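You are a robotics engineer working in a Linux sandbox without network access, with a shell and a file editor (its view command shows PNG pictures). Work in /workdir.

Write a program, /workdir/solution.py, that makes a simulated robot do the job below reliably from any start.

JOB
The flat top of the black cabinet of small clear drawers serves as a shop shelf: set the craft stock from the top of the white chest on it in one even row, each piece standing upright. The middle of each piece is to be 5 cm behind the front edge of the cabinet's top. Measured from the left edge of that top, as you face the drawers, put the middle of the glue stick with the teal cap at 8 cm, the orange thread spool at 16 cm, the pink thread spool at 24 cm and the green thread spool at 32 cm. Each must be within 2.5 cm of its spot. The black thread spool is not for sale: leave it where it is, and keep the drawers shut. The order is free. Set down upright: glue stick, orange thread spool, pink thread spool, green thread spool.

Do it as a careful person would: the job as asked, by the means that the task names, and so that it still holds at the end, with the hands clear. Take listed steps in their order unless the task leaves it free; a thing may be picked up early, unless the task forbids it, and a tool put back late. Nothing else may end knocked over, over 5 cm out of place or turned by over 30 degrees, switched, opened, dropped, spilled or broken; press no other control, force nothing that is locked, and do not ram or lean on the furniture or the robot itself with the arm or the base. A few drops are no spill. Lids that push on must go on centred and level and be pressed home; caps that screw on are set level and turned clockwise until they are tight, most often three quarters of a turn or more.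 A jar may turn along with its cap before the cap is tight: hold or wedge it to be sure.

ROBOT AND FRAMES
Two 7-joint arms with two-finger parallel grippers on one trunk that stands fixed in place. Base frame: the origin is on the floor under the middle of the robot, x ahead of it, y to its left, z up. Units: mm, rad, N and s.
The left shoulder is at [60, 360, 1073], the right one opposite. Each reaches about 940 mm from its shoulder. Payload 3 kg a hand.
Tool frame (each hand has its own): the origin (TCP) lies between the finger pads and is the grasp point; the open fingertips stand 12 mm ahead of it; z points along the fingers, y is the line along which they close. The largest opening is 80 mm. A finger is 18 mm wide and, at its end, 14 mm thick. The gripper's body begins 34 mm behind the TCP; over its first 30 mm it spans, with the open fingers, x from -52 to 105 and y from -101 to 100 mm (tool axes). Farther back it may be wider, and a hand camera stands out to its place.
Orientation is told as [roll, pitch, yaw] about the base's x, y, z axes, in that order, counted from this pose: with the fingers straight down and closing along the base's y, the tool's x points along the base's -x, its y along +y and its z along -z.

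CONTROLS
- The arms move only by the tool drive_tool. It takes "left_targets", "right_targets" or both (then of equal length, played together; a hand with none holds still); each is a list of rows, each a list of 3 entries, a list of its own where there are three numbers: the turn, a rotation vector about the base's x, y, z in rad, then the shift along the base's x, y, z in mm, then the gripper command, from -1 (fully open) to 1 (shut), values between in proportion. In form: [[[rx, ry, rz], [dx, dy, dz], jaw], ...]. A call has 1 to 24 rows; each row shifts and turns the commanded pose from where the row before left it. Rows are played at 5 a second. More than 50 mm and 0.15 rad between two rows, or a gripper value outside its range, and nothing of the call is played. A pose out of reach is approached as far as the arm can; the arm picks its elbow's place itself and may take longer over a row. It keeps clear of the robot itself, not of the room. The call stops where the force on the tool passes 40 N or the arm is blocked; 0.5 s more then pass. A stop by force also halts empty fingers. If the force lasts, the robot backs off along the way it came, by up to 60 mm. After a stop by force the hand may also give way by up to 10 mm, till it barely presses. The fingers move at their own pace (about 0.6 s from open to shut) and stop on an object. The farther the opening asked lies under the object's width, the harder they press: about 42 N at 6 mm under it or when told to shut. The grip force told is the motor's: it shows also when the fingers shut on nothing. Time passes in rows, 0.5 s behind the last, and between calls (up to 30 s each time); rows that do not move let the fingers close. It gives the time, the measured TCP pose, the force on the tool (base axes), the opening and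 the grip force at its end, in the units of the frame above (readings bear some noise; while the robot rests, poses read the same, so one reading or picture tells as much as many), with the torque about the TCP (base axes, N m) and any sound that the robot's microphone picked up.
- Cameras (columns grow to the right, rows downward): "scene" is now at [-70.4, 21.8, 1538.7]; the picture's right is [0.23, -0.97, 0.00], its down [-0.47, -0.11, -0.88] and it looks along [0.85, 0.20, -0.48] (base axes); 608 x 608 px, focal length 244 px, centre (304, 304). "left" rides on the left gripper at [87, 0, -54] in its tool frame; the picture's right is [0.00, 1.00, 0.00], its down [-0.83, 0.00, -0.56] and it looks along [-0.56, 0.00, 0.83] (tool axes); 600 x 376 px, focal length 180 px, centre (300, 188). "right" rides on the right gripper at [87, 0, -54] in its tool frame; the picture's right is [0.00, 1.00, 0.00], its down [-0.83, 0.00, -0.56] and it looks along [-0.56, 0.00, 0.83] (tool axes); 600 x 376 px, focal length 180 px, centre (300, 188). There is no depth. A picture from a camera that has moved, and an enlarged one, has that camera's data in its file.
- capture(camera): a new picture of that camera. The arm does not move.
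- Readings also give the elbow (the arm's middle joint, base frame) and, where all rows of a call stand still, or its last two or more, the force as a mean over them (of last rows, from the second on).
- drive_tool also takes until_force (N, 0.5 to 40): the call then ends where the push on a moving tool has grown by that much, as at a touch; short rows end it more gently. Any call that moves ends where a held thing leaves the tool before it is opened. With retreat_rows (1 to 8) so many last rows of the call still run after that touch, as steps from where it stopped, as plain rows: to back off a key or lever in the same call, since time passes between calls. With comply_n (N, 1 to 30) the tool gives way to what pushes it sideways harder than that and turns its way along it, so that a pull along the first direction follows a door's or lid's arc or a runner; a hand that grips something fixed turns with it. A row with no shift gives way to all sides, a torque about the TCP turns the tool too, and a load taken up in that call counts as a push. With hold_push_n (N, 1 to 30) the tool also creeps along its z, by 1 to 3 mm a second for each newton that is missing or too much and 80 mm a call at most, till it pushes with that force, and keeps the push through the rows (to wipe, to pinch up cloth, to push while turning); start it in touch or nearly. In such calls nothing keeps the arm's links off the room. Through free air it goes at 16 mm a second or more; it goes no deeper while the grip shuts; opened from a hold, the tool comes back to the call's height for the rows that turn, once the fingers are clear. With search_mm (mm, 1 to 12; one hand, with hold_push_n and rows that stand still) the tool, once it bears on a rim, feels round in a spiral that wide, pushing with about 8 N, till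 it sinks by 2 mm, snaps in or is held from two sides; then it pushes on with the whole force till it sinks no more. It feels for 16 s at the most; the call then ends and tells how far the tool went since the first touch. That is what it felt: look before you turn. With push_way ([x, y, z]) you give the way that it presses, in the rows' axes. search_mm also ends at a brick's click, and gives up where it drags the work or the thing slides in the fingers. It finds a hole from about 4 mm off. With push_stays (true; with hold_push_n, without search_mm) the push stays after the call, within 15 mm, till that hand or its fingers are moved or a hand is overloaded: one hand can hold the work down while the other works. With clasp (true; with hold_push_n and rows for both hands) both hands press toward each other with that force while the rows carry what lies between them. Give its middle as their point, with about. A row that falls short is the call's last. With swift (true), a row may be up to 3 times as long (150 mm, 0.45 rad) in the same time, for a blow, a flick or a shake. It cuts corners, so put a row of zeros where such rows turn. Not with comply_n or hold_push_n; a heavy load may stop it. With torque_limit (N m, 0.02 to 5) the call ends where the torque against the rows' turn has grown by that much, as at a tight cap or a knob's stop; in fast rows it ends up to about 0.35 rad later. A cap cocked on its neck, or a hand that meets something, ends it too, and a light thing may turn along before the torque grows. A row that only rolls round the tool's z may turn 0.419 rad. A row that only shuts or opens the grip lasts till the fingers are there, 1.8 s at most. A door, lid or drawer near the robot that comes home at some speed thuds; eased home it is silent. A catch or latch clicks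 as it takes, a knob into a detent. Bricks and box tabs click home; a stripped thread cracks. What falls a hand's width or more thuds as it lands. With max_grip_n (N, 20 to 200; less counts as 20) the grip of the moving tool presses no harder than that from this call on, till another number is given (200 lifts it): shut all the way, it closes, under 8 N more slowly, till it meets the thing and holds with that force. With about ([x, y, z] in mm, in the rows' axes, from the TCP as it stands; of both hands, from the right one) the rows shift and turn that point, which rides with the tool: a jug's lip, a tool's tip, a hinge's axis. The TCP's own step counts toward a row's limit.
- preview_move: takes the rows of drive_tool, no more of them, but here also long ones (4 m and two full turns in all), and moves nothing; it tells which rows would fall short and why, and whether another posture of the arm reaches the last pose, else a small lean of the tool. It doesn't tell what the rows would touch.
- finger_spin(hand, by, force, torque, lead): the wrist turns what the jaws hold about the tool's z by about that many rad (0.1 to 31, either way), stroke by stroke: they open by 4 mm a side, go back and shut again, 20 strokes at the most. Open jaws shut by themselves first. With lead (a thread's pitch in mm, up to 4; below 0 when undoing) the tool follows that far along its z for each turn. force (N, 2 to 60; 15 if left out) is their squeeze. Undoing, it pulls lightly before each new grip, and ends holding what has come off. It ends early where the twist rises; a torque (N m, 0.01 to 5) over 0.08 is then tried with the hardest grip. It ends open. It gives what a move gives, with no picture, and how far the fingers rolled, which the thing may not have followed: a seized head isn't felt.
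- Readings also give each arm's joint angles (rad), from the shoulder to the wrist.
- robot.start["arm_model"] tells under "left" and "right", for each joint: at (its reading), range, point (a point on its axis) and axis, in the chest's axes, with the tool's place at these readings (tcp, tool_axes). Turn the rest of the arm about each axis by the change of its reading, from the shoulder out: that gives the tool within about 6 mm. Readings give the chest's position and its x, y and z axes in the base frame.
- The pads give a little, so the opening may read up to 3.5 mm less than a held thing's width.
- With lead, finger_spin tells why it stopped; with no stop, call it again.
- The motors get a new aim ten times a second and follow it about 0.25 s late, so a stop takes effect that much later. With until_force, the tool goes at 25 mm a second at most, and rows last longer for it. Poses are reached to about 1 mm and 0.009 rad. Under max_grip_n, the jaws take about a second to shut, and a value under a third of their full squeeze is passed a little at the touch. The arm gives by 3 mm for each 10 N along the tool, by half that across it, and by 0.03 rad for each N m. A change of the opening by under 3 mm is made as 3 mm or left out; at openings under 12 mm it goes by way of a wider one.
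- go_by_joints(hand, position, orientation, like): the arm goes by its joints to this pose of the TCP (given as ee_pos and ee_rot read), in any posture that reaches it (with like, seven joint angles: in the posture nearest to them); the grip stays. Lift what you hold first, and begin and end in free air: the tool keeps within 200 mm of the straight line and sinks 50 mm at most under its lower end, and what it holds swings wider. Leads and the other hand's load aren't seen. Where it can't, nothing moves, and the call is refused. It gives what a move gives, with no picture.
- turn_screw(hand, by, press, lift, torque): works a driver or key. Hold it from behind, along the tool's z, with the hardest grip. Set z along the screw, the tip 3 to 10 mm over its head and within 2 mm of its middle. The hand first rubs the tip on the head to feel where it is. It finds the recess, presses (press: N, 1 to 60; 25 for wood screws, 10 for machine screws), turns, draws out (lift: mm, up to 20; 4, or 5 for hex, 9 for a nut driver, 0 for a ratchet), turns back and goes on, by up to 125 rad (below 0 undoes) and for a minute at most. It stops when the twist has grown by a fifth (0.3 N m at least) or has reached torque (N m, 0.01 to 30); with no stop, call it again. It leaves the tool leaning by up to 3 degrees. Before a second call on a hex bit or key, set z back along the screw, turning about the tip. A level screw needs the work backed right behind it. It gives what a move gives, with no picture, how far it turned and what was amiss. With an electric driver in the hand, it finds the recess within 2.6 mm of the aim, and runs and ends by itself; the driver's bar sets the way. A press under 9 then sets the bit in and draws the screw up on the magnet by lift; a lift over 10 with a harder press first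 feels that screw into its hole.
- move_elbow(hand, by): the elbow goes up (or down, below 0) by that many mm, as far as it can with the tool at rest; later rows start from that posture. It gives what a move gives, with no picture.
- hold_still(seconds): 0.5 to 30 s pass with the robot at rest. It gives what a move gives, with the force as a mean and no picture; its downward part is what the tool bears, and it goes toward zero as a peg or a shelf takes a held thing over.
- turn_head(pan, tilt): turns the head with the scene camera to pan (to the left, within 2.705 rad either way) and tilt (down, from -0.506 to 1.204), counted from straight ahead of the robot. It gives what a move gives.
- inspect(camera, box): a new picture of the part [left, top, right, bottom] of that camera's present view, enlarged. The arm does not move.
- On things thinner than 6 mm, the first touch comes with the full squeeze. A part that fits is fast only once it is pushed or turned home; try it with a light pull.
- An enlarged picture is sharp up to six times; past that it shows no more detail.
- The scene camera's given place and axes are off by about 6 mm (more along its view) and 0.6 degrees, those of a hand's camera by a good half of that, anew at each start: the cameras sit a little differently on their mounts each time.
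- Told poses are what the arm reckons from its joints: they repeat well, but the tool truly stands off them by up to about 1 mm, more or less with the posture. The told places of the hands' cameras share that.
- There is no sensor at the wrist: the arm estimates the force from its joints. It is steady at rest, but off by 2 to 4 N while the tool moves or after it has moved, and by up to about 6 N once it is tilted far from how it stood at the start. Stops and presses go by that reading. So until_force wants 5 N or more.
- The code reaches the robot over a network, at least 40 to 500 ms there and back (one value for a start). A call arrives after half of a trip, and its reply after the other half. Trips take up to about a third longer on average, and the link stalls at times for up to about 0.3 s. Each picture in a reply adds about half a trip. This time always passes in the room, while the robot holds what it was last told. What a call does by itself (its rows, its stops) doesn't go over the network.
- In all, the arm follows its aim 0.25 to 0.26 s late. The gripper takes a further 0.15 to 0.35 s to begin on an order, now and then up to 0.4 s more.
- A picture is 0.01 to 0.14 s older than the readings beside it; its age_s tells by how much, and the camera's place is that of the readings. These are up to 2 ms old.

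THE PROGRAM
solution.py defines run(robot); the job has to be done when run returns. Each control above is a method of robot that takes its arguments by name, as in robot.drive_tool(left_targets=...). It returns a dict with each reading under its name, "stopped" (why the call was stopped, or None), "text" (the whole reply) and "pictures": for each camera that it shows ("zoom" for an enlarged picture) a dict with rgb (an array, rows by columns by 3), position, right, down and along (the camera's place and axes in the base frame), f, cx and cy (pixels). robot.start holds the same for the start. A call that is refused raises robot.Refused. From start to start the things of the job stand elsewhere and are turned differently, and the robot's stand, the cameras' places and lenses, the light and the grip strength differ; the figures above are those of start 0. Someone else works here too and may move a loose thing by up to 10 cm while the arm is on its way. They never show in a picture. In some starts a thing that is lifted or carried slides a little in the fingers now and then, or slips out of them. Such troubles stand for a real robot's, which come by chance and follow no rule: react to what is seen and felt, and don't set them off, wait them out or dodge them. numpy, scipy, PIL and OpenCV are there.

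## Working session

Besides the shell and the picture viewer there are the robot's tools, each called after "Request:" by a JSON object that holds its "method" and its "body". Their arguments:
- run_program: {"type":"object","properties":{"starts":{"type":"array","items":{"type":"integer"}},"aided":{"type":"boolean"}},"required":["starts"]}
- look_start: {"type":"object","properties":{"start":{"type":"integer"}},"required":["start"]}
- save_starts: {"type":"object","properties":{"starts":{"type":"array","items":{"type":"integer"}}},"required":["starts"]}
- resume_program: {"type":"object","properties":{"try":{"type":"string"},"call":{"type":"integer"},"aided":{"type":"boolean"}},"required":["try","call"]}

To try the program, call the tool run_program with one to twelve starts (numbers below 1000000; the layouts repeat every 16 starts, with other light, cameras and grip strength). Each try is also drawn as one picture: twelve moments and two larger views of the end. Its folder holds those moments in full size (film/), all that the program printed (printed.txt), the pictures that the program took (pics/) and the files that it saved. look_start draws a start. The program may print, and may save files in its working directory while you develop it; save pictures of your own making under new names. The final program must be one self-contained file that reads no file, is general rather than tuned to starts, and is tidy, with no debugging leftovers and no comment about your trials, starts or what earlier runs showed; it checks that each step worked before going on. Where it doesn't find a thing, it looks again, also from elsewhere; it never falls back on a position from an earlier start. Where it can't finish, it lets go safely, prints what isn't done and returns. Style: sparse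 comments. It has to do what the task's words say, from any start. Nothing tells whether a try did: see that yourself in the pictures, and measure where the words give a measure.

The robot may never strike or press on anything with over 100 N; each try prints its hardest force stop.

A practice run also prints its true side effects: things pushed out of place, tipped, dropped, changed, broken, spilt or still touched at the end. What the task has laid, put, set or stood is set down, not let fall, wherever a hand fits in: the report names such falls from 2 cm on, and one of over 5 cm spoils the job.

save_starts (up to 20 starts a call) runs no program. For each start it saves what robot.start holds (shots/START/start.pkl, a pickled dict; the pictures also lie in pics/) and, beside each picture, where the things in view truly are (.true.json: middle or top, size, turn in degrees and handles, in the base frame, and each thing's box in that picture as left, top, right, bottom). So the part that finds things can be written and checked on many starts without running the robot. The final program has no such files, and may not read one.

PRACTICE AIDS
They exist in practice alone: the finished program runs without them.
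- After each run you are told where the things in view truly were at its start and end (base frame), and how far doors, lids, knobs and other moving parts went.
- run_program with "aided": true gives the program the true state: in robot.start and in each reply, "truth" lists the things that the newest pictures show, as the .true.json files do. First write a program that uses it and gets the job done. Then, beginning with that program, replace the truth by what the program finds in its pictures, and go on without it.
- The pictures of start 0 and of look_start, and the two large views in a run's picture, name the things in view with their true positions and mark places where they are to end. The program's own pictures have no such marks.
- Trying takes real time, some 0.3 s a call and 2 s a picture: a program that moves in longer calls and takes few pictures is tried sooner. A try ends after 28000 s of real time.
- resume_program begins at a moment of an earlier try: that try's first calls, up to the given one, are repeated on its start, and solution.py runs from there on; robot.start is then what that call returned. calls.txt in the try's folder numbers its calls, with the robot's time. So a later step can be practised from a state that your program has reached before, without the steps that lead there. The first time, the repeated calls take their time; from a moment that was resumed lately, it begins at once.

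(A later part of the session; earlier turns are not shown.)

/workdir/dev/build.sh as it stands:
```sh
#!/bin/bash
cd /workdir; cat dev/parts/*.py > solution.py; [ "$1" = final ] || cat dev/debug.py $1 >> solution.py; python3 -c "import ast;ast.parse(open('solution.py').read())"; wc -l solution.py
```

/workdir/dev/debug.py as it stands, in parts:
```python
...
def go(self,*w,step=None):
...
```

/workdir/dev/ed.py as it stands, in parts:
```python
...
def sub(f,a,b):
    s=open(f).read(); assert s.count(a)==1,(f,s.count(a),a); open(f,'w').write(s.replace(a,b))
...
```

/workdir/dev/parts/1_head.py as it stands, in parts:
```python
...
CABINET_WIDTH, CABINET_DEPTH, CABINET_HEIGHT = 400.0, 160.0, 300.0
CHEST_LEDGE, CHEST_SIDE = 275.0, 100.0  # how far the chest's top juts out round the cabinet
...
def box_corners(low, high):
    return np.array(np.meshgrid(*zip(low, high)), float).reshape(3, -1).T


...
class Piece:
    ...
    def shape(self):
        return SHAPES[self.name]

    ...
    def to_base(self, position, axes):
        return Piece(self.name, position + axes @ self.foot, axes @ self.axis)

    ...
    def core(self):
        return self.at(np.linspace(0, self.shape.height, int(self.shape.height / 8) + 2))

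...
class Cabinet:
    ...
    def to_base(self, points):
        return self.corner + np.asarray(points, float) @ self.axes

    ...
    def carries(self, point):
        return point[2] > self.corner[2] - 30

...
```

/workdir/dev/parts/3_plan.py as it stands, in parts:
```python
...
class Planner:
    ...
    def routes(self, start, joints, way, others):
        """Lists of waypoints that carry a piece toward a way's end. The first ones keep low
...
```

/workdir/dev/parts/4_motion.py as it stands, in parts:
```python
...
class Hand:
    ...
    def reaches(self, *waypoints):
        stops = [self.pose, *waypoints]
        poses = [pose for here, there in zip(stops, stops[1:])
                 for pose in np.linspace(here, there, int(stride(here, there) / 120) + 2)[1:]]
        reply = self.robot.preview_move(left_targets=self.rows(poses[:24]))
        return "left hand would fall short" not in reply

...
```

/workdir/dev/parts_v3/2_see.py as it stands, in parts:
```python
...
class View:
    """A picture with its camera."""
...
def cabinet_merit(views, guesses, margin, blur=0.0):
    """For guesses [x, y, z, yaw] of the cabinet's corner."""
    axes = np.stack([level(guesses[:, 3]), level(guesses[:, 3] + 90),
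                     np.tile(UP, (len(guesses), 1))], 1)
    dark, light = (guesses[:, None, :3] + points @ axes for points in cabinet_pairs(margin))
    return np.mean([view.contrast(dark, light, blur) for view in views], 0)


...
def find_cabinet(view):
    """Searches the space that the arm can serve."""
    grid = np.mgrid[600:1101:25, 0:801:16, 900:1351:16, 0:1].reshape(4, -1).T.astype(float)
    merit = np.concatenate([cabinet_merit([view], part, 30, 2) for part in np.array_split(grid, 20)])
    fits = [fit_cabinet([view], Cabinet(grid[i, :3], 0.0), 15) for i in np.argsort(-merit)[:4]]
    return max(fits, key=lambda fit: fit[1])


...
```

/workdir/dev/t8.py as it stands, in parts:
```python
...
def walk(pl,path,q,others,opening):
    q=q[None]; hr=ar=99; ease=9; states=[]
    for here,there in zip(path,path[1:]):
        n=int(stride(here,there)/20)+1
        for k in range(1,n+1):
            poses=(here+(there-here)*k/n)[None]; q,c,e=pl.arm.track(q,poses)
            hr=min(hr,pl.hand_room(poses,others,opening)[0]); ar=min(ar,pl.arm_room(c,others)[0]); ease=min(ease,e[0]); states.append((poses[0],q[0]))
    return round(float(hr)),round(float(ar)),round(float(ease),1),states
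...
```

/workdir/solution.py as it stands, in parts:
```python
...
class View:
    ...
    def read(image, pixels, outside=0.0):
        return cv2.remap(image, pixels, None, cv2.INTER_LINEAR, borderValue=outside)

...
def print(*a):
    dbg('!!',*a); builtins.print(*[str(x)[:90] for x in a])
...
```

```bash
cd /workdir && cat dev/parts/5_job.py
```

```text
# ---------------------------------------------------------------- the job

class Changed(Trouble):
    """Something is not where the plan took it to be, but it is known where it is now."""


class Job:
    MOST_STEPS, MOST_TRIES = 60, 9

    def __init__(self, robot):
        self.robot, self.hand = robot, Hand(robot)
        self.cabinet = self.eye = self.planner = self.posture = None
        self.pieces, self.goals = {}, {}
        self.held = None  # the piece in the hand, in the tool's frame
        self.goal = self.place = None  # where it is to go, and the way there
        self.trail = []  # waypoints that lead back into the open
        self.tries, self.doubts = Counter(), Counter()
        self.surveyed = False

    # -- getting to know the scene

    def park_right_hand(self):
        step = (np.array([400, -330, 1350]) - self.robot.start["right_ee_pos"]) / 14
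        self.hand.readings = self.robot.drive_tool(right_targets=[[[0, 0, 0], step.tolist(), -1]] * 14)

    def spot_cabinet(self):
        for pan in (None, 0.25, 0.6, -0.1):
            if pan is not None:
                self.robot.turn_head(pan=pan, tilt=0.5)
            cabinet, merit = find_cabinet(View(self.robot.capture(camera="scene")["pictures"]["scene"]))
            if merit > 0.35:
                return cabinet
        raise Trouble("the cabinet was not found")

    def measure_cabinet(self, views, spread):
        cabinet, merit = fit_cabinet(views, self.cabinet, spread)
        if merit < 0.2:
            raise Trouble("the hand's camera could not measure the cabinet")
        self.cabinet.corner, self.cabinet.yaw = cabinet.corner, cabinet.yaw

    def prepare(self):
        self.park_right_hand()
        cabinet = self.cabinet = self.spot_cabinet()
        self.eye = Eye(self.hand, cabinet)
        self.hand.go(cabinet.pose(-290, -200, 190, -20, 180))
        self.eye.calibrate()
        overview = self.eye.view(np.vstack([cabinet.body(), cabinet.chest()]))
        self.measure_cabinet([overview], 12)
        self.eye.white = colour_cast(overview, cabinet)
        self.hand.go(cabinet.pose(-270, -180, 130, 0, 90), cabinet.aloft())
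        self.posture = self.hand.joints
        self.hand.go(cabinet.home())
        planner = Planner(Arm(self.robot.start), cabinet, self.hand.joints)
        chest, top = self.chest_views(), self.top_views([-200])
        self.measure_cabinet([overview, *chest, *top], 4)
        self.planner = planner
        self.goals = {name: Piece(name, cabinet.spot(name)) for name in ROW}
        self.survey(chest, top)

    def straighten_arm(self):
        """The joints drift from round to round. This brings them back, and ends at home."""
        if np.abs(self.hand.joints - self.planner.home_joints).max() > 0.6:
            self.hand.go(self.cabinet.aloft())
            self.hand.swing(self.cabinet.aloft(), self.posture)
            self.hand.go(self.cabinet.home())

    def unflip_wrist(self):
        """A flipped wrist runs into its limit. Once it is straight, it can swing back."""
        hand, planner, pieces = self.hand, self.planner, self.pieces.values()
        while hand.joints[5] < 0:
            pose = hand.pose + [*-30 * level(hand.pose[4]), 10, 0]
            if pose[3] > 90 or planner.hand_room(pose[None], pieces, OPENING)[0] < Planner.ROOMY:
                return
            hand.go(pose)
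        if planner.swing_room(hand.joints, self.posture, pieces) > Planner.ROOMY:
            hand.swing(self.cabinet.aloft(), self.posture)

    def views_from(self, poses, area):
        views = []
        for pose in poses:
            self.hand.go(pose)
            views.append(self.eye.view(self.cabinet.to_base(box_corners(*area))))
        self.hand.go(self.cabinet.home())
        return views

    def chest_views(self):
        ledge = ([-CHEST_LEDGE, -CABINET_WIDTH - CHEST_SIDE, -CABINET_HEIGHT],
                 [0, CHEST_SIDE, 70 - CABINET_HEIGHT])
        return self.views_from([self.cabinet.pose(-190, y, -60, 24) for y in (-60, -340)], ledge)

    def top_views(self, sideways, beyond=0):
        top = ([0, -CABINET_WIDTH - beyond, -3 * beyond], [CABINET_DEPTH, beyond, 90])
        return self.views_from([self.cabinet.pose(-90, y, 130, 55) for y in sideways], top)

    def survey(self, chest=None, top=None):
        """Finds all pieces afresh, from home."""
        groups = [chest or self.chest_views(), top or self.top_views([-200])]
        self.pieces = {}
        if not self.collect(groups):
            self.collect([[view] for view in groups[0] + self.top_views([-5, -430], CHEST_SIDE)])
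        if BLACK in self.pieces and self.pieces[BLACK].upright:
            self.goals[BLACK] = self.pieces[BLACK]
        self.surveyed = True

    def collect(self, groups):
        """Searches groups of views for the missing pieces. Tells whether it found them all."""
        wanted = [name for name in SHAPES if not (self.held and self.held.name == name)]
        for name in wanted:
            if name not in self.pieces:
                matches = [search(views, name, self.cabinet, self.others(name)) for views in groups]
                best = max(filter(None, matches), key=lambda match: match.merit, default=None)
                if best:
                    self.pieces[name] = best.piece
        return len(self.pieces) == len(wanted)

    def others(self, name):
        return [piece for piece in self.pieces.values() if piece.name != name]

    def look(self, way):
        """Checks the piece in the hand and those near the end of a way against a new picture."""
        view, target, carries = self.eye.view(), way.held.name, self.cabinet.carries
        if self.held:
            self.check_hold(view, way.held)
        nearby = [piece for piece in self.pieces.values() if carries(piece.middle) == carries(way.pose)
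                  and np.linalg.norm(piece.middle - way.pose[:3]) < 200
                  and unit(view.origin - piece.middle)[2] > 0.58]  # flat views tell too little
        for piece in sorted(nearby, key=lambda piece: view.project(piece.middle)[1]):
            match, pair = fit_resting([view], piece), (target, piece.name)
            if piece.name == target and match.share > SURE:
                self.pieces[target] = match.piece
                if match.piece.distance(piece) > 9:
                    raise Changed(f"the {target} has shifted")
            elif piece.name == target or match.possible > 400 and match.share < LIKELY:
                # Glare can fool one view every time, so the surveys have the last word.
                self.doubts[pair] += 1
                if self.doubts[pair] <= 2:
                    raise Trouble(f"the {piece.name} is not where it was")
            view.block(piece.skin())

    def check_hold(self, view, held):
        if not self.hand.gripping:
            raise Trouble(f"the {held.name} left the fingers")
        seen = self.eye.in_hand(view, held)
        if not seen and self.cabinet.carries(self.goal.middle):
            self.goal = None
            raise Changed(f"the {held.name} sits askew in the fingers")
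        if seen and (angle_between(seen.axis, held.axis) > held.shape.lean
                     or np.linalg.norm(seen.middle - held.middle) > 8):
            self.held = seen
            raise Changed(f"the {held.name} slid in the fingers")
        view.block(held.to_base(self.hand.position, self.hand.axes).skin())

    # -- moving pieces

    def misplaced(self):
        return [name for name, goal in self.goals.items() if name in self.pieces
                and self.pieces[name].distance(goal) > ROW_TOLERANCE]

    def next_move(self):
        jobs = [(self.pieces[name], self.goals[name], self.others(name))
                for name in sorted(self.misplaced(), key=lambda name: self.tries[name] // 3)
                if self.tries[name] < self.MOST_TRIES]
        moves = []
        for job in jobs:
            moves += filter(None, [self.planner.move(*job)])
            if moves and moves[-1].room >= Planner.ENOUGH and moves[-1].merit > 8:
                return moves[-1]
        if moves:
            return max(moves, key=lambda move: move.merit)
        return next(filter(None, (self.planner.detour(*job) for job in jobs)), None)

    def take(self, way):
        hand, name = self.hand, way.held.name
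        self.tries[name] += 1
        self.straighten_arm()
        hand.set_opening(way.opening)
        hand.go(way.home)
        for stop in ("far", "empty", "pose"):
            hand.go(getattr(way, stop), step=Hand.SLOW if stop == "pose" else None)
            self.trail = [way.empty, way.far] if stop == "pose" else [way.far]
            before = self.pieces[name]
            self.look(way)
            way.shift(self.pieces[name].middle - before.middle)
        if stride(hand.pose, way.pose) > 2:
            hand.go(way.pose, step=Hand.SLOW)
        hand.set_opening(0)
        if not hand.gripping:
            raise Trouble(f"the fingers missed the {name}")
        self.held = way.held
        del self.pieces[name]
        on_cabinet = self.cabinet.carries(way.pose)
        if on_cabinet or way.askew:
            self.trail = [way.loaded, way.far]
            hand.go(way.loaded, step=Hand.SLOW)
        if on_cabinet:
            hand.go(way.far)
        self.trail = []

    def plan_place(self):
        """A new way for the piece as it sits in the hand: to its goal, or else to the chest."""
        others = self.others(self.held.name)
        for goal in filter(None, (self.goal, *self.planner.stages(self.held.name, others,
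                                                                  self.hand.position))):
            way = self.planner.place(self.held, goal, others)
            if way:
                self.goal, self.place = goal, way
                return
        name = self.held.name
        self.lay_down()
        raise Trouble(f"the {name} had to be laid down")

    def lay_down(self):
        """Lowers the held piece onto a free part of the chest, however it sits in the hand."""
        hand, name = self.hand, self.held.name
        stage = next(self.planner.stages(name, self.others(name), hand.position))
        hand.go(self.cabinet.home(), np.array([*stage.foot + 120 * UP, 20, 0]))
        hand.feel_down(self.cabinet.base)
        hand.set_opening(OPENING)
        self.held = None

    def put(self):
        if self.place is None:
            self.plan_place()
        hand, way, name = self.hand, self.place, self.held.name
        routes = self.planner.routes(hand.pose, hand.joints, way, self.others(name))
        hand.go(*next((route for route in routes[:12] if hand.reaches(*route, way.pose)), routes[0]))
        self.look(way)
        self.trail = [way.loaded, way.far]
        hand.go(way.loaded)
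        self.look(way)
        self.touch_down(way)
        self.look(way)
        hand.set_opening(hand.width + 7)
        hand.set_opening(way.opening)
        self.held, self.pieces[name], self.trail = None, self.goal, [way.empty, way.far]
        hand.go(way.empty, step=Hand.SLOW)
        self.look(way)
        self.retreat()

    def touch_down(self, way):
        """Lowers the piece till it rests. A touch well above its place is tried again."""
        hand, height = self.hand, way.pose[2]
        touched = hand.feel_down(height - 30)
        if touched and hand.gripping and hand.position[2] > height + 4:
            touched = hand.feel_down(height - 30)
        if not touched:
            raise Trouble(f"the {way.held.name} did not touch down")
        # The hand gives way after a touch, which can leave the piece hanging.
        sink = 1.5 + np.clip(hand.position[2] - height, 0, 4)
        hand.go(shifted(hand.pose, -sink * UP), step=3)

    def retreat(self):
        """Back along the trail, and on to home unless a piece is still to be set down."""
        hand, cabinet, trail = self.hand, self.cabinet, self.trail
        if self.held and not hand.gripping:
            self.held, self.surveyed = None, False
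        if not self.held and hand.opening == 0:
            hand.set_opening(OPENING)
        self.trail = []
        hand.go(*trail[:-1], step=Hand.SLOW)
        hand.go(*trail[-1:])
        if not (self.held and self.surveyed):
            if hand.flipped:
                self.unflip_wrist()
            hand.go(shifted(hand.pose, max(cabinet.base + 140 - hand.position[2], 0) * UP))
            hand.raise_elbow()
            hand.go(cabinet.drawn_back(hand.pose), cabinet.home())

    def work(self):
        """One step at a time, each planned from what was last seen."""
        settled, astray = True, False
        for _ in range(self.MOST_STEPS):
            try:
                if astray:
                    self.retreat()
                    astray = False
                if not self.surveyed:
                    self.survey()
                    settled = True
                if not self.held:
                    move = self.next_move()
                    if not move and settled:
                        return
                    if not move:
                        self.surveyed = False
                        continue
                    self.goal, self.place = move.goal, move.place
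                    settled = False
                    self.take(move.pick)
                settled = False
                self.put()
            except Trouble as trouble:
                print(trouble)
                astray, self.place = True, None
                self.surveyed &= isinstance(trouble, Changed)

    def let_go(self):
        """Sets down what is still held, and withdraws."""
        self.retreat()
        if self.held:
            self.lay_down()
            self.retreat()

    def report(self):
        for name in ROW:
            if self.held and self.held.name == name:
                print(f"Not done: the {name} could not be set down.")
            elif name not in self.pieces:
                print(f"Not done: the {name} was not found.")
        for name in self.misplaced():
            print(f"Not done: the {name} is not standing in its place.")


def run(robot):
    job = Job(robot)
    for step in (job.prepare, job.work, job.let_go):
        try:
            step()
        except (Trouble, robot.Refused) as trouble:
            print(f"Stopped: {trouble}")
            if not job.planner:
                break
    job.report()
```

```bash
cd /workdir && cp -r dev/parts dev/parts_v4 && dev/build.sh final && awk 'length>100{print FILENAME":"FNR": "length": "$0}' dev/parts/*.py; python3 -m pyflakes solution.py 2>&1 | head; python3 - <<'E'
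import ast,re
src=open('/workdir/solution.py').read()
t=ast.parse(src)
names=set()
for n in ast.walk(t):
    if isinstance(n,(ast.FunctionDef,ast.ClassDef)): names.add(n.name)
    if isinstance(n,ast.Name) and isinstance(n.ctx,ast.Store): names.add(n.id)
    if isinstance(n,ast.Attribute) and isinstance(n.ctx,ast.Store): names.add(n.attr)
    if isinstance(n,ast.arg): names.add(n.arg)
for n in sorted(names):
    if len(re.findall(r'\b'+n+r'\b',src))<2: print(n)
E
```

```text
1392 solution.py
dev/parts/1_head.py:201: 101:         return self.to_base(box_corners([0, -CABINET_WIDTH, -CABINET_HEIGHT], [CABINET_DEPTH, 0, 0]))
dev/parts/1_head.py:204: 101:         return self.to_base(box_corners([-CHEST_LEDGE, -CABINET_WIDTH - CHEST_SIDE, -CABINET_HEIGHT],
dev/parts/2_see.py:148: 101:     merit = np.concatenate([cabinet_merit([view], part, 30, 2) for part in np.array_split(grid, 20)])
dev/parts/2_see.py:224: 101:             share = np.abs(np.clip(rise, *sunk) - points[:, 2]) / (np.abs(rise - points[:, 2]) + 0.1)
dev/parts/3_plan.py:50: 101:     gaps = [np.linalg.norm(points[..., None, :] - piece.core(), axis=-1).min(-1) - piece.shape.radius
dev/parts/3_plan.py:260: 102:                 if room >= self.LEAST and not (rival and rival.room + rival.merit > room + way.merit):
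dev/parts/5_job.py:26: 103:         self.hand.readings = self.robot.drive_tool(right_targets=[[[0, 0, 0], step.tolist(), -1]] * 14)
dev/parts/5_job.py:32: 104:             cabinet, merit = find_cabinet(View(self.robot.capture(camera="scene")["pictures"]["scene"]))
dev/parts/5_job.py:126: 103:         nearby = [piece for piece in self.pieces.values() if carries(piece.middle) == carries(way.pose)
dev/parts/5_job.py:228: 101:         hand.go(*next((route for route in routes[:12] if hand.reaches(*route, way.pose)), routes[0]))
python3.13: No module named pyflakes
run
```

```bash
cd /workdir && cat dev/debug.py dev/ed.py dev/brief.sh; ls runs | tail -5
```

```text
import builtins, json, time
np.set_printoptions(precision=1, suppress=True, linewidth=200)
_log=[]
def dbg(*a):
    with open('dbg.txt','a') as f: builtins.print(*a,file=f)
def print(*a):
    dbg('!!',*a); builtins.print(*[str(x)[:90] for x in a])
def _things(r):
    t=r.get('truth')
    if isinstance(t,dict): t=t.get('things',t)
    return [x for x in (t or []) if x['name'] in('thread spool','glue stick')]
def _wrap(cls,name,after,before=None):
    f=getattr(cls,name)
    def g(self,*a,**k):
        if before: before(self,*a,**k)
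        r=None
        try:
            r=f(self,*a,**k); return r
        finally: after(self,r,*a,**k)
    setattr(cls,name,g)
def _fmt(p): return f"{p.name[:3]} {p.middle} {np.round(p.axis*100)}"
_last={}
class _Spy:
    def __init__(s,r): s._r=r
    def __getattr__(s,n):
        f=getattr(s._r,n)
        if n=='preview_move':
            def h(**k):
                r=f(**k); _last['pv']=r['text']; return r
            return h
        if n not in('capture','inspect'): return f
        def g(**k):
            r=f(**k); _last['r']=r; _last['n']=_last.get('n',-1)+1; return r
        return g
_run=run
def run(robot): _run(_Spy(robot))
def _view(self,r,area=None):
    h=self.hand; _log.append(dict(n=_last['n'],pose=h.pose.tolist(),pos=h.position.tolist(),axes=h.axes.tolist(),width=h.width,mount=self.mount.tolist(),white=np.broadcast_to(self.white,3).tolist(),corner=self.cabinet.corner.tolist(),yaw=self.cabinet.yaw,truth=_things(_last['r']),clock=h.readings['clock']))
    json.dump(_log,open('log.json','w'))
_wrap(Eye,'view',_view)
def _look(self,r,way):
    h=self.hand; n=way.held.name; T=_things(_last['r']); s=''
    p=self.held.to_base(h.position,h.axes) if self.held else self.pieces.get(n)
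    if T and p:
        t=min(T,key=lambda t:np.linalg.norm(t['centre']-p.middle)); s=f"true {t['centre']} tilt {t['tilt']} intool {(t['centre']-h.position)@h.axes}"
    if self.held: s=f"held ang {angle_between(self.held.axis,way.held.axis):.0f} "+s
    dbg(f"  look#{len(_log)-1} t{h.readings['clock']:.0f}",h.pose.round(),f"w{h.width}",_fmt(p) if p else None,s)
_wrap(Job,'look',_look)
_wrap(Job,'survey',lambda self,r,*a,**k: dbg('survey',*[_fmt(p)+' |' for p in self.pieces.values()]))
_wrap(Job,'measure_cabinet',lambda self,r,*a,**k: dbg('cabinet',self.cabinet.corner,round(self.cabinet.yaw,1),'mount',self.eye.mount))
_wrap(Job,'next_move',lambda self,m: dbg('move',*( (m.goal.name,f'room {m.pick.room:.0f} {m.place.room:.0f}',m.pick.pose,m.place.pose) if m else ('none',)),f"t{self.hand.readings['clock']:.0f}"))
_wrap(Job,'touch_down',lambda self,r,way: dbg('  touch',self.hand.position-way.pose[:3],self.hand.readings['left_contact_force'],'stop',_last['z']-way.pose[2],_last['f']))
_wrap(Hand,'feel_down',lambda self,r,h: _last.update(z=self.position[2],f=self.readings['left_contact_force']))
def _play(self,r,poses,**k):
    if r and not k: dbg('  STOP',r,self.pose,self.width,self.joints)
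    elif self.opening==0 and self.readings['left_gripper_force']<15: dbg('  weak grip',self.readings['left_gripper_force'],self.width,self.pose)
_wrap(Hand,'play',_play)

_go=Hand.go
def go(self,*w,step=None):
    arm=_last.get('arm'); q=self.joints[None]; here=self.pose
    if arm:
        for there in w:
            n=int(stride(here,there)/25)+1
            for k in range(1,n+1): q,_,e=arm.track(q,(here+(there-here)*k/n)[None])
            here=there
    _go(self,*w,step=step)
    if arm and np.abs(q[0]-self.joints).max()>0.25: dbg('  joints differ',q[0],self.joints,self.pose)
Hand.go=go
_wrap(Arm,'__init__',lambda self,r,*a: _last.update(arm=self))
_wrap(Planner,'routes',lambda self,r,start,*a: dbg('  route',len(r),*[self.cabinet.to_local(p[:3]).round() for p in r[0]]))
_wrap(Hand,'reaches',lambda self,r,*a: r or dbg('  VETO',_last['pv']))
_wrap(Hand,'swing',lambda self,r,p,j: dbg('  RESET',_last['q'],self.joints,self.pose),lambda self,p,j: _last.update(q=self.joints))
_wrap(Planner,'swing_room',lambda self,r,*a: dbg('  swing room',r))
_wrap(Job,'retreat',lambda self,r: self.hand.readings['left_elbow'][1]-self.cabinet.corner[1]>20 and dbg('  ELBOW',self.hand.joints,self.hand.readings['left_elbow']))
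H,S,P,M,J=[f'/workdir/dev/parts/{x}.py' for x in ('1_head','2_see','3_plan','4_motion','5_job')]
def sub(f,a,b):
    s=open(f).read(); assert s.count(a)==1,(f,s.count(a),a); open(f,'w').write(s.replace(a,b))
def between(f,a,b,new):
    s=open(f).read(); i=s.index(a); j=s.index(b,i) if b else len(s); open(f,'w').write(s[:i]+new+s[j:])
#!/bin/bash
# brief.sh NNN [v] : events of a batch
for d in /workdir/runs/$1_start*; do echo "== $(basename $d)"; awk -v V=$2 '/^move/{m=$2; if(V&&$0!~/ (35|40|45|50|55|60)\. .* 11[0-9][0-9]\.[0-9 ] +(35|40|45|50|55|60)\./ || V&&$0~/ 8[34][0-9]\.[0-9 ] +-/)print substr($0,1,140)} /STOP|weak/{print m, substr($0,1,62), substr($0,index($0,"["),36)} /LIES/{k=$2 $3 $4 $5; if(!s[k]++)print} /joints differ|DROP|VETO|ELBOW/{print substr($0,1,130)} /^!!/{if($0!~/on purpose|stopped on its/)print substr($0,1,80)}' $d/dbg.txt | sed 's/  */ /g; s/ thread spool//; s/\.[0-9]* / /g; s/\.[0-9]*\]/]/g'; done
032_start46
033_start1
033_start10
033_start14
033_start5
```

```bash
cd /workdir/dev && python3 - <<'E'
from ed import *
sub(H,"""        return self.to_base(box_corners([0, -CABINET_WIDTH, -CABINET_HEIGHT], [CABINET_DEPTH, 0, 0]))
""","""        low = [0, -CABINET_WIDTH, -CABINET_HEIGHT]
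        return self.to_base(box_corners(low, [CABINET_DEPTH, 0, 0]))
""")
sub(H,"""        return self.to_base(box_corners([-CHEST_LEDGE, -CABINET_WIDTH - CHEST_SIDE, -CABINET_HEIGHT],
                                        [CABINET_DEPTH, CHEST_SIDE, -CABINET_HEIGHT]))
""","""        low = [-CHEST_LEDGE, -CABINET_WIDTH - CHEST_SIDE, -CABINET_HEIGHT]
        return self.to_base(box_corners(low, [CABINET_DEPTH, CHEST_SIDE, -CABINET_HEIGHT]))
""")
sub(S,"""    merit = np.concatenate([cabinet_merit([view], part, 30, 2) for part in np.array_split(grid, 20)])
""","""    merit = np.hstack([cabinet_merit([view], part, 30, 2) for part in np.array_split(grid, 20)])
""")
sub(S,"""            share = np.abs(np.clip(rise, *sunk) - points[:, 2]) / (np.abs(rise - points[:, 2]) + 0.1)
""","""            heights = points[:, 2]
            share = np.abs(np.clip(rise, *sunk) - heights) / (np.abs(rise - heights) + 0.1)
""")
sub(P,"""    gaps = [np.linalg.norm(points[..., None, :] - piece.core(), axis=-1).min(-1) - piece.shape.radius
            for piece in pieces]
""","""    gaps = [np.linalg.norm(points[..., None, :] - piece.core(), axis=-1).min(-1)
            - piece.shape.radius for piece in pieces]
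""")
sub(P,"""                if room >= self.LEAST and not (rival and rival.room + rival.merit > room + way.merit):
""","""                beaten = rival and rival.room + rival.merit > room + way.merit
                if room >= self.LEAST and not beaten:
""")
sub(J,"""        step = (np.array([400, -330, 1350]) - self.robot.start["right_ee_pos"]) / 14
        self.hand.readings = self.robot.drive_tool(right_targets=[[[0, 0, 0], step.tolist(), -1]] * 14)
""","""        step = (np.array([400, -330, 1350]) - self.robot.start["right_ee_pos"]) / 14
        row = [[0, 0, 0], step.tolist(), -1]
        self.hand.readings = self.robot.drive_tool(right_targets=[row] * 14)
""")
sub(J,"""            cabinet, merit = find_cabinet(View(self.robot.capture(camera="scene")["pictures"]["scene"]))
""","""            picture = self.robot.capture(camera="scene")["pictures"]["scene"]
            cabinet, merit = find_cabinet(View(picture))
""")
sub(J,"""        nearby = [piece for piece in self.pieces.values() if carries(piece.middle) == carries(way.pose)
""","""        nearby = [piece for piece in self.pieces.values()
                  if carries(piece.middle) == carries(way.pose)
""")
sub(J,"""        hand.go(*next((route for route in routes[:12] if hand.reaches(*route, way.pose)), routes[0]))
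""","""        in_reach = (route for route in routes[:12] if hand.reaches(*route, way.pose))
        hand.go(*next(in_reach, routes[0]))
""")
E
cd /workdir; dev/build.sh; awk 'length>100{print FILENAME":"FNR": "length": "$0}' dev/parts/*.py
```

```text
1476 solution.py
```

Request:
{"method": "run_program", "body": {"starts": [49,50,51,52,53,54]}}

```text
start 49: the program ran to its end; ended at 511 s after 297 calls; force stops 0; side effects: none; picture: runs/034_start49/film.png
truly, at the start (base frame, mm): glue stick middle [614.0, 360.0, 861.0], turned -90.0 degrees; button cabinet top top [908.0, 200.0, 1120.0], turned -90.0 degrees; thread spool middle [724.0, 328.0, 841.0], turned 146.0 degrees; thread spool middle [665.0, 141.0, 841.0], turned 170.0 degrees; thread spool middle [691.0, 30.0, 841.0], turned -172.0 degrees; right window sash middle [142.0, 652.0, 1540.0], turned to 0.0 degrees (shut 0.0, open 80.0); part-used ball of yarn middle [820.0, -10.0, 1561.0], turned 50.0 degrees
truly, at the end (base frame, mm): glue stick middle [877.0, 320.0, 1161.0], turned -97.0 degrees; button cabinet top top [908.0, 200.0, 1120.0], turned -90.0 degrees; thread spool middle [878.0, 239.0, 1141.0], turned 132.0 degrees; thread spool middle [877.0, 160.0, 1141.0], turned 161.0 degrees; thread spool middle [877.0, 81.0, 1141.0], turned 106.0 degrees; glue stick cap middle [877.0, 320.0, 1200.0], turned -97.0 degrees; top second button cabinet drawer middle [903.0, 249.0, 1068.0], slid to 0.0 (shut 0.0, open 125.0); top third button cabinet drawer middle [903.0, 152.0, 1068.0], slid to 0.0 (shut 0.0, open 125.0); top left button cabinet drawer middle [903.0, 346.0, 1068.0], slid to 0.0 (shut 0.0, open 125.0); second second button cabinet drawer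 middle [903.0, 249.0, 995.0], slid to 0.0 (shut 0.0, open 125.0); second third button cabinet drawer middle [903.0, 152.0, 995.0], slid to 0.0 (shut 0.0, open 125.0); top right button cabinet drawer middle [903.0, 55.0, 1068.0], slid to 0.0 (shut 0.0, open 125.0); second left button cabinet drawer middle [903.0, 346.0, 995.0], slid to 0.0 (shut 0.0, open 125.0); second right button cabinet drawer middle [903.0, 55.0, 995.0], slid to 0.0 (shut 0.0, open 125.0); third second button cabinet drawer middle [903.0, 249.0, 922.0], slid to 0.0 (shut 0.0, open 125.0); third third button cabinet drawer middle [903.0, 152.0, 922.0], slid to -0.0 (shut 0.0, open 125.0)
truly, parts that move: right window sash turns from 0 (shut) to 80 (open) degrees: 0 at the start, 0 to 0 on the way, 0 at the end; pattern book front half turns from 0 (shut) to 180 (open) degrees: -0 at the start, -0 to -0 on the way, -0 at the end; top second button cabinet drawer slides from 0 (shut) to 125 (open) mm: 0 at the start, 0 to 0 on the way, 0 at the end; top third button cabinet drawer slides from 0 (shut) to 125 (open) mm: 0 at the start, 0 to 0 on the way, 0 at the end; top left button cabinet drawer slides from 0 (shut) to 125 (open) mm: 0 at the start, 0 to 0 on the way, 0 at the end; top right button cabinet drawer slides from 0 (shut) to 125 (open) mm: 0 at the start, 0 to 0 on the way, 0 at the end; second second button cabinet drawer slides from 0 (shut) to 125 (open) mm: 0 at the start, 0 to 0 on the way, 0 at the end; second third button cabinet drawer slides from 0 (shut) to 125 (open) mm: 0 at the start, 0 to 0 on the way, 0 at the end
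the hand stopped on its way: stopped in row 4 (left hand): the held thing left the tool; t
the hand stopped on its way: stopped in row 17 (left hand): the held thing left the tool; 
the hand stopped on its way: stopped in row 14 (left hand): the held thing left the tool; 
the pink thread spool has shifted

start 50: the program ran to its end; ended at 226 s after 137 calls; force stops 0; side effects: none; picture: runs/034_start50/film.png
truly, at the start (base frame, mm): glue stick middle [601.0, 360.0, 861.0], turned -90.0 degrees; button cabinet top top [908.0, 200.0, 1120.0], turned -90.0 degrees; thread spool middle [574.0, 270.0, 841.0], turned -103.0 degrees; thread spool middle [681.0, 82.0, 841.0], turned 77.0 degrees; thread spool middle [644.0, 33.0, 841.0], turned 0.0 degrees; part-used ball of yarn middle [820.0, -10.0, 1561.0], turned 50.0 degrees
truly, at the end (base frame, mm): glue stick middle [875.0, 320.0, 1161.0], turned -105.0 degrees; button cabinet top top [908.0, 200.0, 1120.0], turned -90.0 degrees; thread spool middle [876.0, 239.0, 1141.0], turned -125.0 degrees; thread spool middle [877.0, 160.0, 1141.0], turned 62.0 degrees; thread spool middle [875.0, 78.0, 1141.0], turned -40.0 degrees; glue stick cap middle [875.0, 320.0, 1200.0], turned -105.0 degrees; top second button cabinet drawer middle [903.0, 249.0, 1068.0], slid to 0.0 (shut 0.0, open 125.0); top third button cabinet drawer middle [903.0, 152.0, 1068.0], slid to 0.0 (shut 0.0, open 125.0); top left button cabinet drawer middle [903.0, 346.0, 1068.0], slid to 0.0 (shut 0.0, open 125.0); second second button cabinet drawer middle [903.0, 249.0, 995.0], slid to 0.0 (shut 0.0, open 125.0); second third button cabinet drawer middle [903.0, 152.0, 995.0], slid to 0.0 (shut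 0.0, open 125.0); top right button cabinet drawer middle [903.0, 55.0, 1068.0], slid to 0.0 (shut 0.0, open 125.0); second left button cabinet drawer middle [903.0, 346.0, 995.0], slid to 0.0 (shut 0.0, open 125.0); second right button cabinet drawer middle [903.0, 55.0, 995.0], slid to 0.0 (shut 0.0, open 125.0); third second button cabinet drawer middle [903.0, 249.0, 922.0], slid to 0.0 (shut 0.0, open 125.0); third third button cabinet drawer middle [903.0, 152.0, 922.0], slid to 0.0 (shut 0.0, open 125.0)
truly, parts that move: pattern book front half turns from 0 (shut) to 180 (open) degrees: -0 at the start, -0 to -0 on the way, -0 at the end; top second button cabinet drawer slides from 0 (shut) to 125 (open) mm: 0 at the start, 0 to 0 on the way, 0 at the end; top third button cabinet drawer slides from 0 (shut) to 125 (open) mm: 0 at the start, 0 to 0 on the way, 0 at the end; top left button cabinet drawer slides from 0 (shut) to 125 (open) mm: 0 at the start, 0 to 0 on the way, 0 at the end; top right button cabinet drawer slides from 0 (shut) to 125 (open) mm: 0 at the start, 0 to 0 on the way, 0 at the end; second second button cabinet drawer slides from 0 (shut) to 125 (open) mm: 0 at the start, 0 to 0 on the way, 0 at the end; second third button cabinet drawer slides from 0 (shut) to 125 (open) mm: 0 at the start, 0 to 0 on the way, 0 at the end; second left button cabinet drawer slides from 0 (shut) to 125 (open) mm: 0 at the start, 0 to 0 on the way, 0 at the end

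start 51: the program ran to its end; ended at 241 s after 137 calls; force stops 0; side effects: none; picture: runs/034_start51/film.png
truly, at the start (base frame, mm): glue stick middle [585.0, 410.0, 861.0], turned -90.0 degrees; button cabinet top top [908.0, 250.0, 1120.0], turned -90.0 degrees; thread spool middle [624.0, 269.0, 841.0], turned 26.0 degrees; thread spool middle [597.0, 177.0, 841.0], turned -101.0 degrees; thread spool middle [648.0, 79.0, 841.0], turned -101.0 degrees; glue stick cap middle [585.0, 410.0, 900.0], turned -90.0 degrees
truly, at the end (base frame, mm): glue stick middle [879.0, 368.0, 1161.0], turned -98.0 degrees; button cabinet top top [908.0, 250.0, 1120.0], turned -90.0 degrees; thread spool middle [878.0, 288.0, 1141.0], turned 11.0 degrees; thread spool middle [879.0, 208.0, 1141.0], turned -123.0 degrees; thread spool middle [878.0, 129.0, 1141.0], turned -93.0 degrees; glue stick cap middle [879.0, 368.0, 1200.0], turned -98.0 degrees; top second button cabinet drawer middle [903.0, 298.0, 1068.0], slid to 0.0 (shut 0.0, open 125.0); top third button cabinet drawer middle [903.0, 201.0, 1068.0], slid to 0.0 (shut 0.0, open 125.0); top left button cabinet drawer middle [903.0, 395.0, 1068.0], slid to 0.0 (shut 0.0, open 125.0); second second button cabinet drawer middle [903.0, 298.0, 995.0], slid to 0.0 (shut 0.0, open 125.0); second third button cabinet drawer middle [903.0, 201.0, 995.0], slid to 0.0 (shut 0.0, open 125.0); top right button cabinet drawer middle [903.0, 104.0, 1068.0], slid to 0.0 (shut 0.0, open 125.0); second left button cabinet drawer middle [903.0, 395.0, 995.0], slid to 0.0 (shut 0.0, open 125.0); second right button cabinet drawer middle [903.0, 104.0, 995.0], slid to 0.0 (shut 0.0, open 125.0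); third second button cabinet drawer middle [903.0, 298.0, 922.0], slid to 0.0 (shut 0.0, open 125.0); third third button cabinet drawer middle [903.0, 201.0, 922.0], slid to 0.0 (shut 0.0, open 125.0)
truly, parts that move: pattern book front half turns from 0 (shut) to 180 (open) degrees: -0 at the start, -0 to -0 on the way, -0 at the end; top second button cabinet drawer slides from 0 (shut) to 125 (open) mm: 0 at the start, 0 to 0 on the way, 0 at the end; top third button cabinet drawer slides from 0 (shut) to 125 (open) mm: 0 at the start, 0 to 0 on the way, 0 at the end; top left button cabinet drawer slides from 0 (shut) to 125 (open) mm: 0 at the start, 0 to 0 on the way, 0 at the end; top right button cabinet drawer slides from 0 (shut) to 125 (open) mm: 0 at the start, 0 to 0 on the way, 0 at the end; second second button cabinet drawer slides from 0 (shut) to 125 (open) mm: 0 at the start, 0 to 0 on the way, 0 at the end; second third button cabinet drawer slides from 0 (shut) to 125 (open) mm: 0 at the start, 0 to 0 on the way, 0 at the end; second left button cabinet drawer slides from 0 (shut) to 125 (open) mm: 0 at the start, 0 to 0 on the way, 0 at the end

start 52: the program ran to its end; ended at 213 s after 136 calls; force stops 0; side effects: none; picture: runs/034_start52/film.png
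truly, at the start (base frame, mm): glue stick middle [684.0, 410.0, 861.0], turned -90.0 degrees; button cabinet top top [908.0, 250.0, 1120.0], turned -90.0 degrees; thread spool middle [709.0, 357.0, 841.0], turned 90.0 degrees; thread spool middle [647.0, 189.0, 841.0], turned -180.0 degrees; thread spool middle [675.0, 116.0, 841.0], turned 14.0 degrees
truly, at the end (base frame, mm): glue stick middle [876.0, 370.0, 1161.0], turned -97.0 degrees; button cabinet top top [908.0, 250.0, 1120.0], turned -90.0 degrees; thread spool middle [876.0, 291.0, 1141.0], turned 17.0 degrees; thread spool middle [877.0, 211.0, 1141.0], turned 157.0 degrees; thread spool middle [877.0, 131.0, 1141.0], turned 20.0 degrees; glue stick cap middle [876.0, 370.0, 1200.0], turned -97.0 degrees; top second button cabinet drawer middle [903.0, 298.0, 1068.0], slid to 0.0 (shut 0.0, open 125.0); top third button cabinet drawer middle [903.0, 201.0, 1068.0], slid to 0.0 (shut 0.0, open 125.0); top left button cabinet drawer middle [903.0, 395.0, 1068.0], slid to 0.0 (shut 0.0, open 125.0); second second button cabinet drawer middle [903.0, 298.0, 995.0], slid to 0.0 (shut 0.0, open 125.0); second third button cabinet drawer middle [903.0, 201.0, 995.0], slid to 0.0 (shut 0.0, open 125.0); top right button cabinet drawer middle [903.0, 104.0, 1068.0], slid to 0.0 (shut 0.0, open 125.0); second left button cabinet drawer middle [903.0, 395.0, 995.0], slid to 0.0 (shut 0.0, open 125.0); second right button cabinet drawer middle [903.0, 104.0, 995.0], slid to 0.0 (shut 0.0, open 125.0); third second button cabinet drawer middle [903.0, 298.0, 922.0], slid to 0.0 (shut 0.0, open 125.0); third third button cabinet drawer middle [903.0, 201.0, 922.0], slid to 0.0 (shut 0.0, open 125.0)
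truly, parts that move: pattern book front half turns from 0 (shut) to 180 (open) degrees: -0 at the start, -0 to -0 on the way, -0 at the end; top second button cabinet drawer slides from 0 (shut) to 125 (open) mm: 0 at the start, 0 to 0 on the way, 0 at the end; top third button cabinet drawer slides from 0 (shut) to 125 (open) mm: 0 at the start, 0 to 0 on the way, 0 at the end; top left button cabinet drawer slides from 0 (shut) to 125 (open) mm: 0 at the start, 0 to 0 on the way, 0 at the end; top right button cabinet drawer slides from 0 (shut) to 125 (open) mm: 0 at the start, 0 to 0 on the way, 0 at the end; second second button cabinet drawer slides from 0 (shut) to 125 (open) mm: 0 at the start, 0 to 0 on the way, 0 at the end; second third button cabinet drawer slides from 0 (shut) to 125 (open) mm: 0 at the start, 0 to 0 on the way, 0 at the end; second left button cabinet drawer slides from 0 (shut) to 125 (open) mm: 0 at the start, 0 to 0 on the way, 0 at the end

start 53: the program ran to its end; ended at 211 s after 137 calls; force stops 0; side effects: none; picture: runs/034_start53/film.png
truly, at the start (base frame, mm): glue stick middle [667.0, 360.0, 861.0], turned -90.0 degrees; button cabinet top top [908.0, 200.0, 1120.0], turned -90.0 degrees; thread spool middle [717.0, 322.0, 841.0], turned 167.0 degrees; thread spool middle [681.0, 168.0, 841.0], turned -13.0 degrees; thread spool middle [589.0, 55.0, 841.0], turned 117.0 degrees; part-used ball of yarn middle [820.0, -10.0, 1561.0], turned 50.0 degrees; right window sash middle [142.0, 652.0, 1540.0], turned to 0.0 degrees (shut 0.0, open 80.0)
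truly, at the end (base frame, mm): glue stick middle [877.0, 321.0, 1161.0], turned -97.0 degrees; button cabinet top top [908.0, 200.0, 1120.0], turned -90.0 degrees; thread spool middle [877.0, 240.0, 1141.0], turned 152.0 degrees; thread spool middle [873.0, 161.0, 1141.0], turned -43.0 degrees; thread spool middle [877.0, 80.0, 1141.0], turned 94.0 degrees; glue stick cap middle [877.0, 321.0, 1200.0], turned -97.0 degrees; top second button cabinet drawer middle [903.0, 249.0, 1068.0], slid to 0.0 (shut 0.0, open 125.0); top third button cabinet drawer middle [903.0, 152.0, 1068.0], slid to 0.0 (shut 0.0, open 125.0); top left button cabinet drawer middle [903.0, 346.0, 1068.0], slid to 0.0 (shut 0.0, open 125.0); second second button cabinet drawer middle [903.0, 249.0, 995.0], slid to 0.0 (shut 0.0, open 125.0); second third button cabinet drawer middle [903.0, 152.0, 995.0], slid to 0.0 (shut 0.0, open 125.0); top right button cabinet drawer middle [903.0, 55.0, 1068.0], slid to 0.0 (shut 0.0, open 125.0); second left button cabinet drawer middle [903.0, 346.0, 995.0], slid to 0.0 (shut 0.0, open 125.0); second right button cabinet drawer middle [903.0, 55.0, 995.0], slid to 0.0 (shut 0.0, open 125.0); third second button cabinet drawer middle [903.0, 249.0, 922.0], slid to 0.0 (shut 0.0, open 125.0); third third button cabinet drawer middle [903.0, 152.0, 922.0], slid to 0.0 (shut 0.0, open 125.0)
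truly, parts that move: right window sash turns from 0 (shut) to 80 (open) degrees: 0 at the start, 0 to 0 on the way, 0 at the end; pattern book front half turns from 0 (shut) to 180 (open) degrees: -0 at the start, -0 to -0 on the way, -0 at the end; top second button cabinet drawer slides from 0 (shut) to 125 (open) mm: 0 at the start, 0 to 0 on the way, 0 at the end; top third button cabinet drawer slides from 0 (shut) to 125 (open) mm: 0 at the start, 0 to 0 on the way, 0 at the end; top left button cabinet drawer slides from 0 (shut) to 125 (open) mm: 0 at the start, 0 to 0 on the way, 0 at the end; top right button cabinet drawer slides from 0 (shut) to 125 (open) mm: 0 at the start, 0 to 0 on the way, 0 at the end; second second button cabinet drawer slides from 0 (shut) to 125 (open) mm: 0 at the start, 0 to 0 on the way, 0 at the end; second third button cabinet drawer slides from 0 (shut) to 125 (open) mm: 0 at the start, 0 to 0 on the way, 0 at the end

start 54: the program ran to its end; ended at 218 s after 127 calls; force stops 0; side effects: glue tipped; picture: runs/034_start54/film.png
truly, at the start (base frame, mm): glue stick middle [672.0, 360.0, 861.0], turned -90.0 degrees; button cabinet top top [958.0, 200.0, 1120.0], turned -90.0 degrees; thread spool middle [775.0, 246.0, 841.0], turned -152.0 degrees; thread spool middle [711.0, 164.0, 841.0], turned 103.0 degrees; thread spool middle [781.0, 84.0, 841.0], turned 128.0 degrees
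truly, at the end (base frame, mm): glue stick middle [825.0, 372.0, 833.0], turned 14.0 degrees; button cabinet top top [958.0, 200.0, 1120.0], turned -90.0 degrees; thread spool middle [925.0, 239.0, 1141.0], turned 170.0 degrees; thread spool middle [926.0, 159.0, 1141.0], turned 70.0 degrees; thread spool middle [925.0, 79.0, 1141.0], turned 74.0 degrees; top second button cabinet drawer middle [953.0, 249.0, 1068.0], slid to 0.0 (shut 0.0, open 125.0); top third button cabinet drawer middle [953.0, 152.0, 1068.0], slid to 0.0 (shut 0.0, open 125.0); top left button cabinet drawer middle [953.0, 346.0, 1068.0], slid to 0.0 (shut 0.0, open 125.0); second second button cabinet drawer middle [953.0, 249.0, 995.0], slid to 0.0 (shut 0.0, open 125.0); second third button cabinet drawer middle [953.0, 152.0, 995.0], slid to 0.0 (shut 0.0, open 125.0); top right button cabinet drawer middle [953.0, 55.0, 1068.0], slid to 0.0 (shut 0.0, open 125.0); second left button cabinet drawer middle [953.0, 346.0, 995.0], slid to 0.0 (shut 0.0, open 125.0); second right button cabinet drawer middle [953.0, 55.0, 995.0], slid to 0.0 (shut 0.0, open 125.0); third second button cabinet drawer middle [953.0, 249.0, 922.0], slid to 0.0 (shut 0.0, open 125.0); third third button cabinet drawer middle [953.0, 152.0, 922.0], slid to 0.0 (shut 0.0, open 125.0); third left button cabinet drawer middle [953.0, 346.0, 922.0], slid to 0.0 (shut 0.0, open 125.0)
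truly, parts that move: pattern book front half turns from 0 (shut) to 180 (open) degrees: -0 at the start, -0 to -0 on the way, -0 at the end; top third button cabinet drawer slides from 0 (shut) to 125 (open) mm: 0 at the start, 0 to 0 on the way, 0 at the end; top second button cabinet drawer slides from 0 (shut) to 125 (open) mm: 0 at the start, 0 to 0 on the way, 0 at the end; top left button cabinet drawer slides from 0 (shut) to 125 (open) mm: 0 at the start, 0 to 0 on the way, 0 at the end; top right button cabinet drawer slides from 0 (shut) to 125 (open) mm: 0 at the start, 0 to 0 on the way, 0 at the end; second second button cabinet drawer slides from 0 (shut) to 125 (open) mm: 0 at the start, 0 to 0 on the way, 0 at the end; second third button cabinet drawer slides from 0 (shut) to 125 (open) mm: 0 at the start, 0 to 0 on the way, 0 at the end; second left button cabinet drawer slides from 0 (shut) to 125 (open) mm: 0 at the start, 0 to 0 on the way, 0 at the end
the hand stopped on its way: stopped in row 1 (left hand): the held thing left the tool; t
Not done: the glue stick is not standing in its place.
```

```bash
cd /workdir; dev/brief.sh 034 | uniq | head -40; tail -22 runs/034_start54/dbg.txt | cut -c1-200
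```

```text
== 034_start49
pink STOP stopped in row 4 (left hand): the held thing left the t [753 160 993 45 -0] 0 
pink STOP stopped in row 17 (left hand): the held thing left the [678 194 864 10 54] 0 
pink STOP stopped in row 14 (left hand): the held thing left the [ 753 160 1161 44 0]
!! the pink has shifted
== 034_start50
== 034_start51
== 034_start52
== 034_start53
== 034_start54
glue STOP stopped in row 1 (left hand): the held thing left the t [800 318 959 54 35] 0 
!! Not done: the glue stick is not standing in its place.
move orange thread spool room 14 14 [771.8 242.3 847.7  45.   30. ] [ 923.3  239.3 1147.7   45.    -7.5] t122
  RESET [-0.5 -0.3  0.7  2.1  0.1  0.8 -3. ] [ 0.3 -0.2 -0.   2.1 -0.2  0.8 -2.8] [ 615.4  220.1 1242.1   30.1    0.3]
  look#18 t133 [772. 242. 968.  45.  30.] w51.9 ora [775.4 245.7 843.1] [  0.   0. 100.] 
  look#19 t135 [774. 244. 908.  45.  30.] w51.9 ora [775.6 245.7 843.1] [  0.   0. 100.] 
  look#20 t138 [774. 245. 848.  45.  30.] w51.9 ora [776.6 246.1 843.1] [  0.   0. 100.] 
  route 72 [-101. -155. -249.] [-101. -155. -249.] [ -75. -160. -249.] [ -75. -160.   42.]
  look#21 t147 [ 800.  239. 1164.   45.   -8.] w16.0 ora [ 802.5  238.7 1159. ] [  0.  -0. 100.] held ang 0 
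  look#22 t150 [ 923.  240. 1164.   45.   -8.] w16.0 ora [ 925.1  239.3 1159.1] [ -0.   0. 100.] held ang 0 
  touch [-0.4 -0.2 -3.7] [-2.2, 1.2, 3.4] stop -3.694123234907238 [-0.6, 1.2, 0.5]
  look#23 t155 [ 923.  239. 1144.   45.   -8.] w16.0 ora [ 925.   238.8 1139.4] [ -1.   0. 100.] held ang 0 
  look#24 t160 [ 881.  245. 1191.   45.   -8.] w51.9 ora [ 923.   238.1 1143.1] [  0.   0. 100.] 
move glue stick room 18 15 [669.5 355.9 877.3  55.   30. ] [ 923.3  318.4 1177.3   55.    15. ] t167
  RESET [-0.4 -0.3  0.6  2.1  0.1  0.8 -3. ] [ 0.3 -0.2  0.   2.1 -0.2  0.8 -2.8] [ 615.2  220.5 1241.9   29.9    0.2]
  look#25 t179 [669. 356. 998.  55.  30.] w51.9 glu [671.5 358.6 867.1] [  0.   0. 100.] 
  look#26 t180 [670. 357. 936.  55.  30.] w51.9 glu [672.  359.7 867.1] [  0.   0. 100.] 
  look#27 t183 [670. 359. 877.  55.  30.] w51.9 glu [671.9 360.  867.1] [  0.   0. 100.] 
  route 73 [-206.  -41. -219.] [-206.  -41. -219.] [ -75.  -81. -219.] [-75. -81.  72.]
  STOP stopped in row 1 (left hand): the held thing left the tool; the commanded pose is now the measured one [800.6 318.4 959.1  54.6  35.2] 0.0 [ 0.1  0.5 -0.1  1.8 -1.5  0.6 -1.2]
!! the hand stopped on its way: stopped in row 1 (left hand): the held thing left the tool; the commanded pose is now the measured one
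survey gre [ 924.2   77.3 1143.1] [  0.   0. 100.] | pin [ 923.5  157.2 1143.1] [  0.   0. 100.] | ora [ 922.3  236.  1143.1] [  0.   0. 100.] | glu [822.1 373.4 833.8] [-23.  97.   0.] | bla [661.6 -
move none t211
!! Not done: the glue stick is not standing in its place.
```

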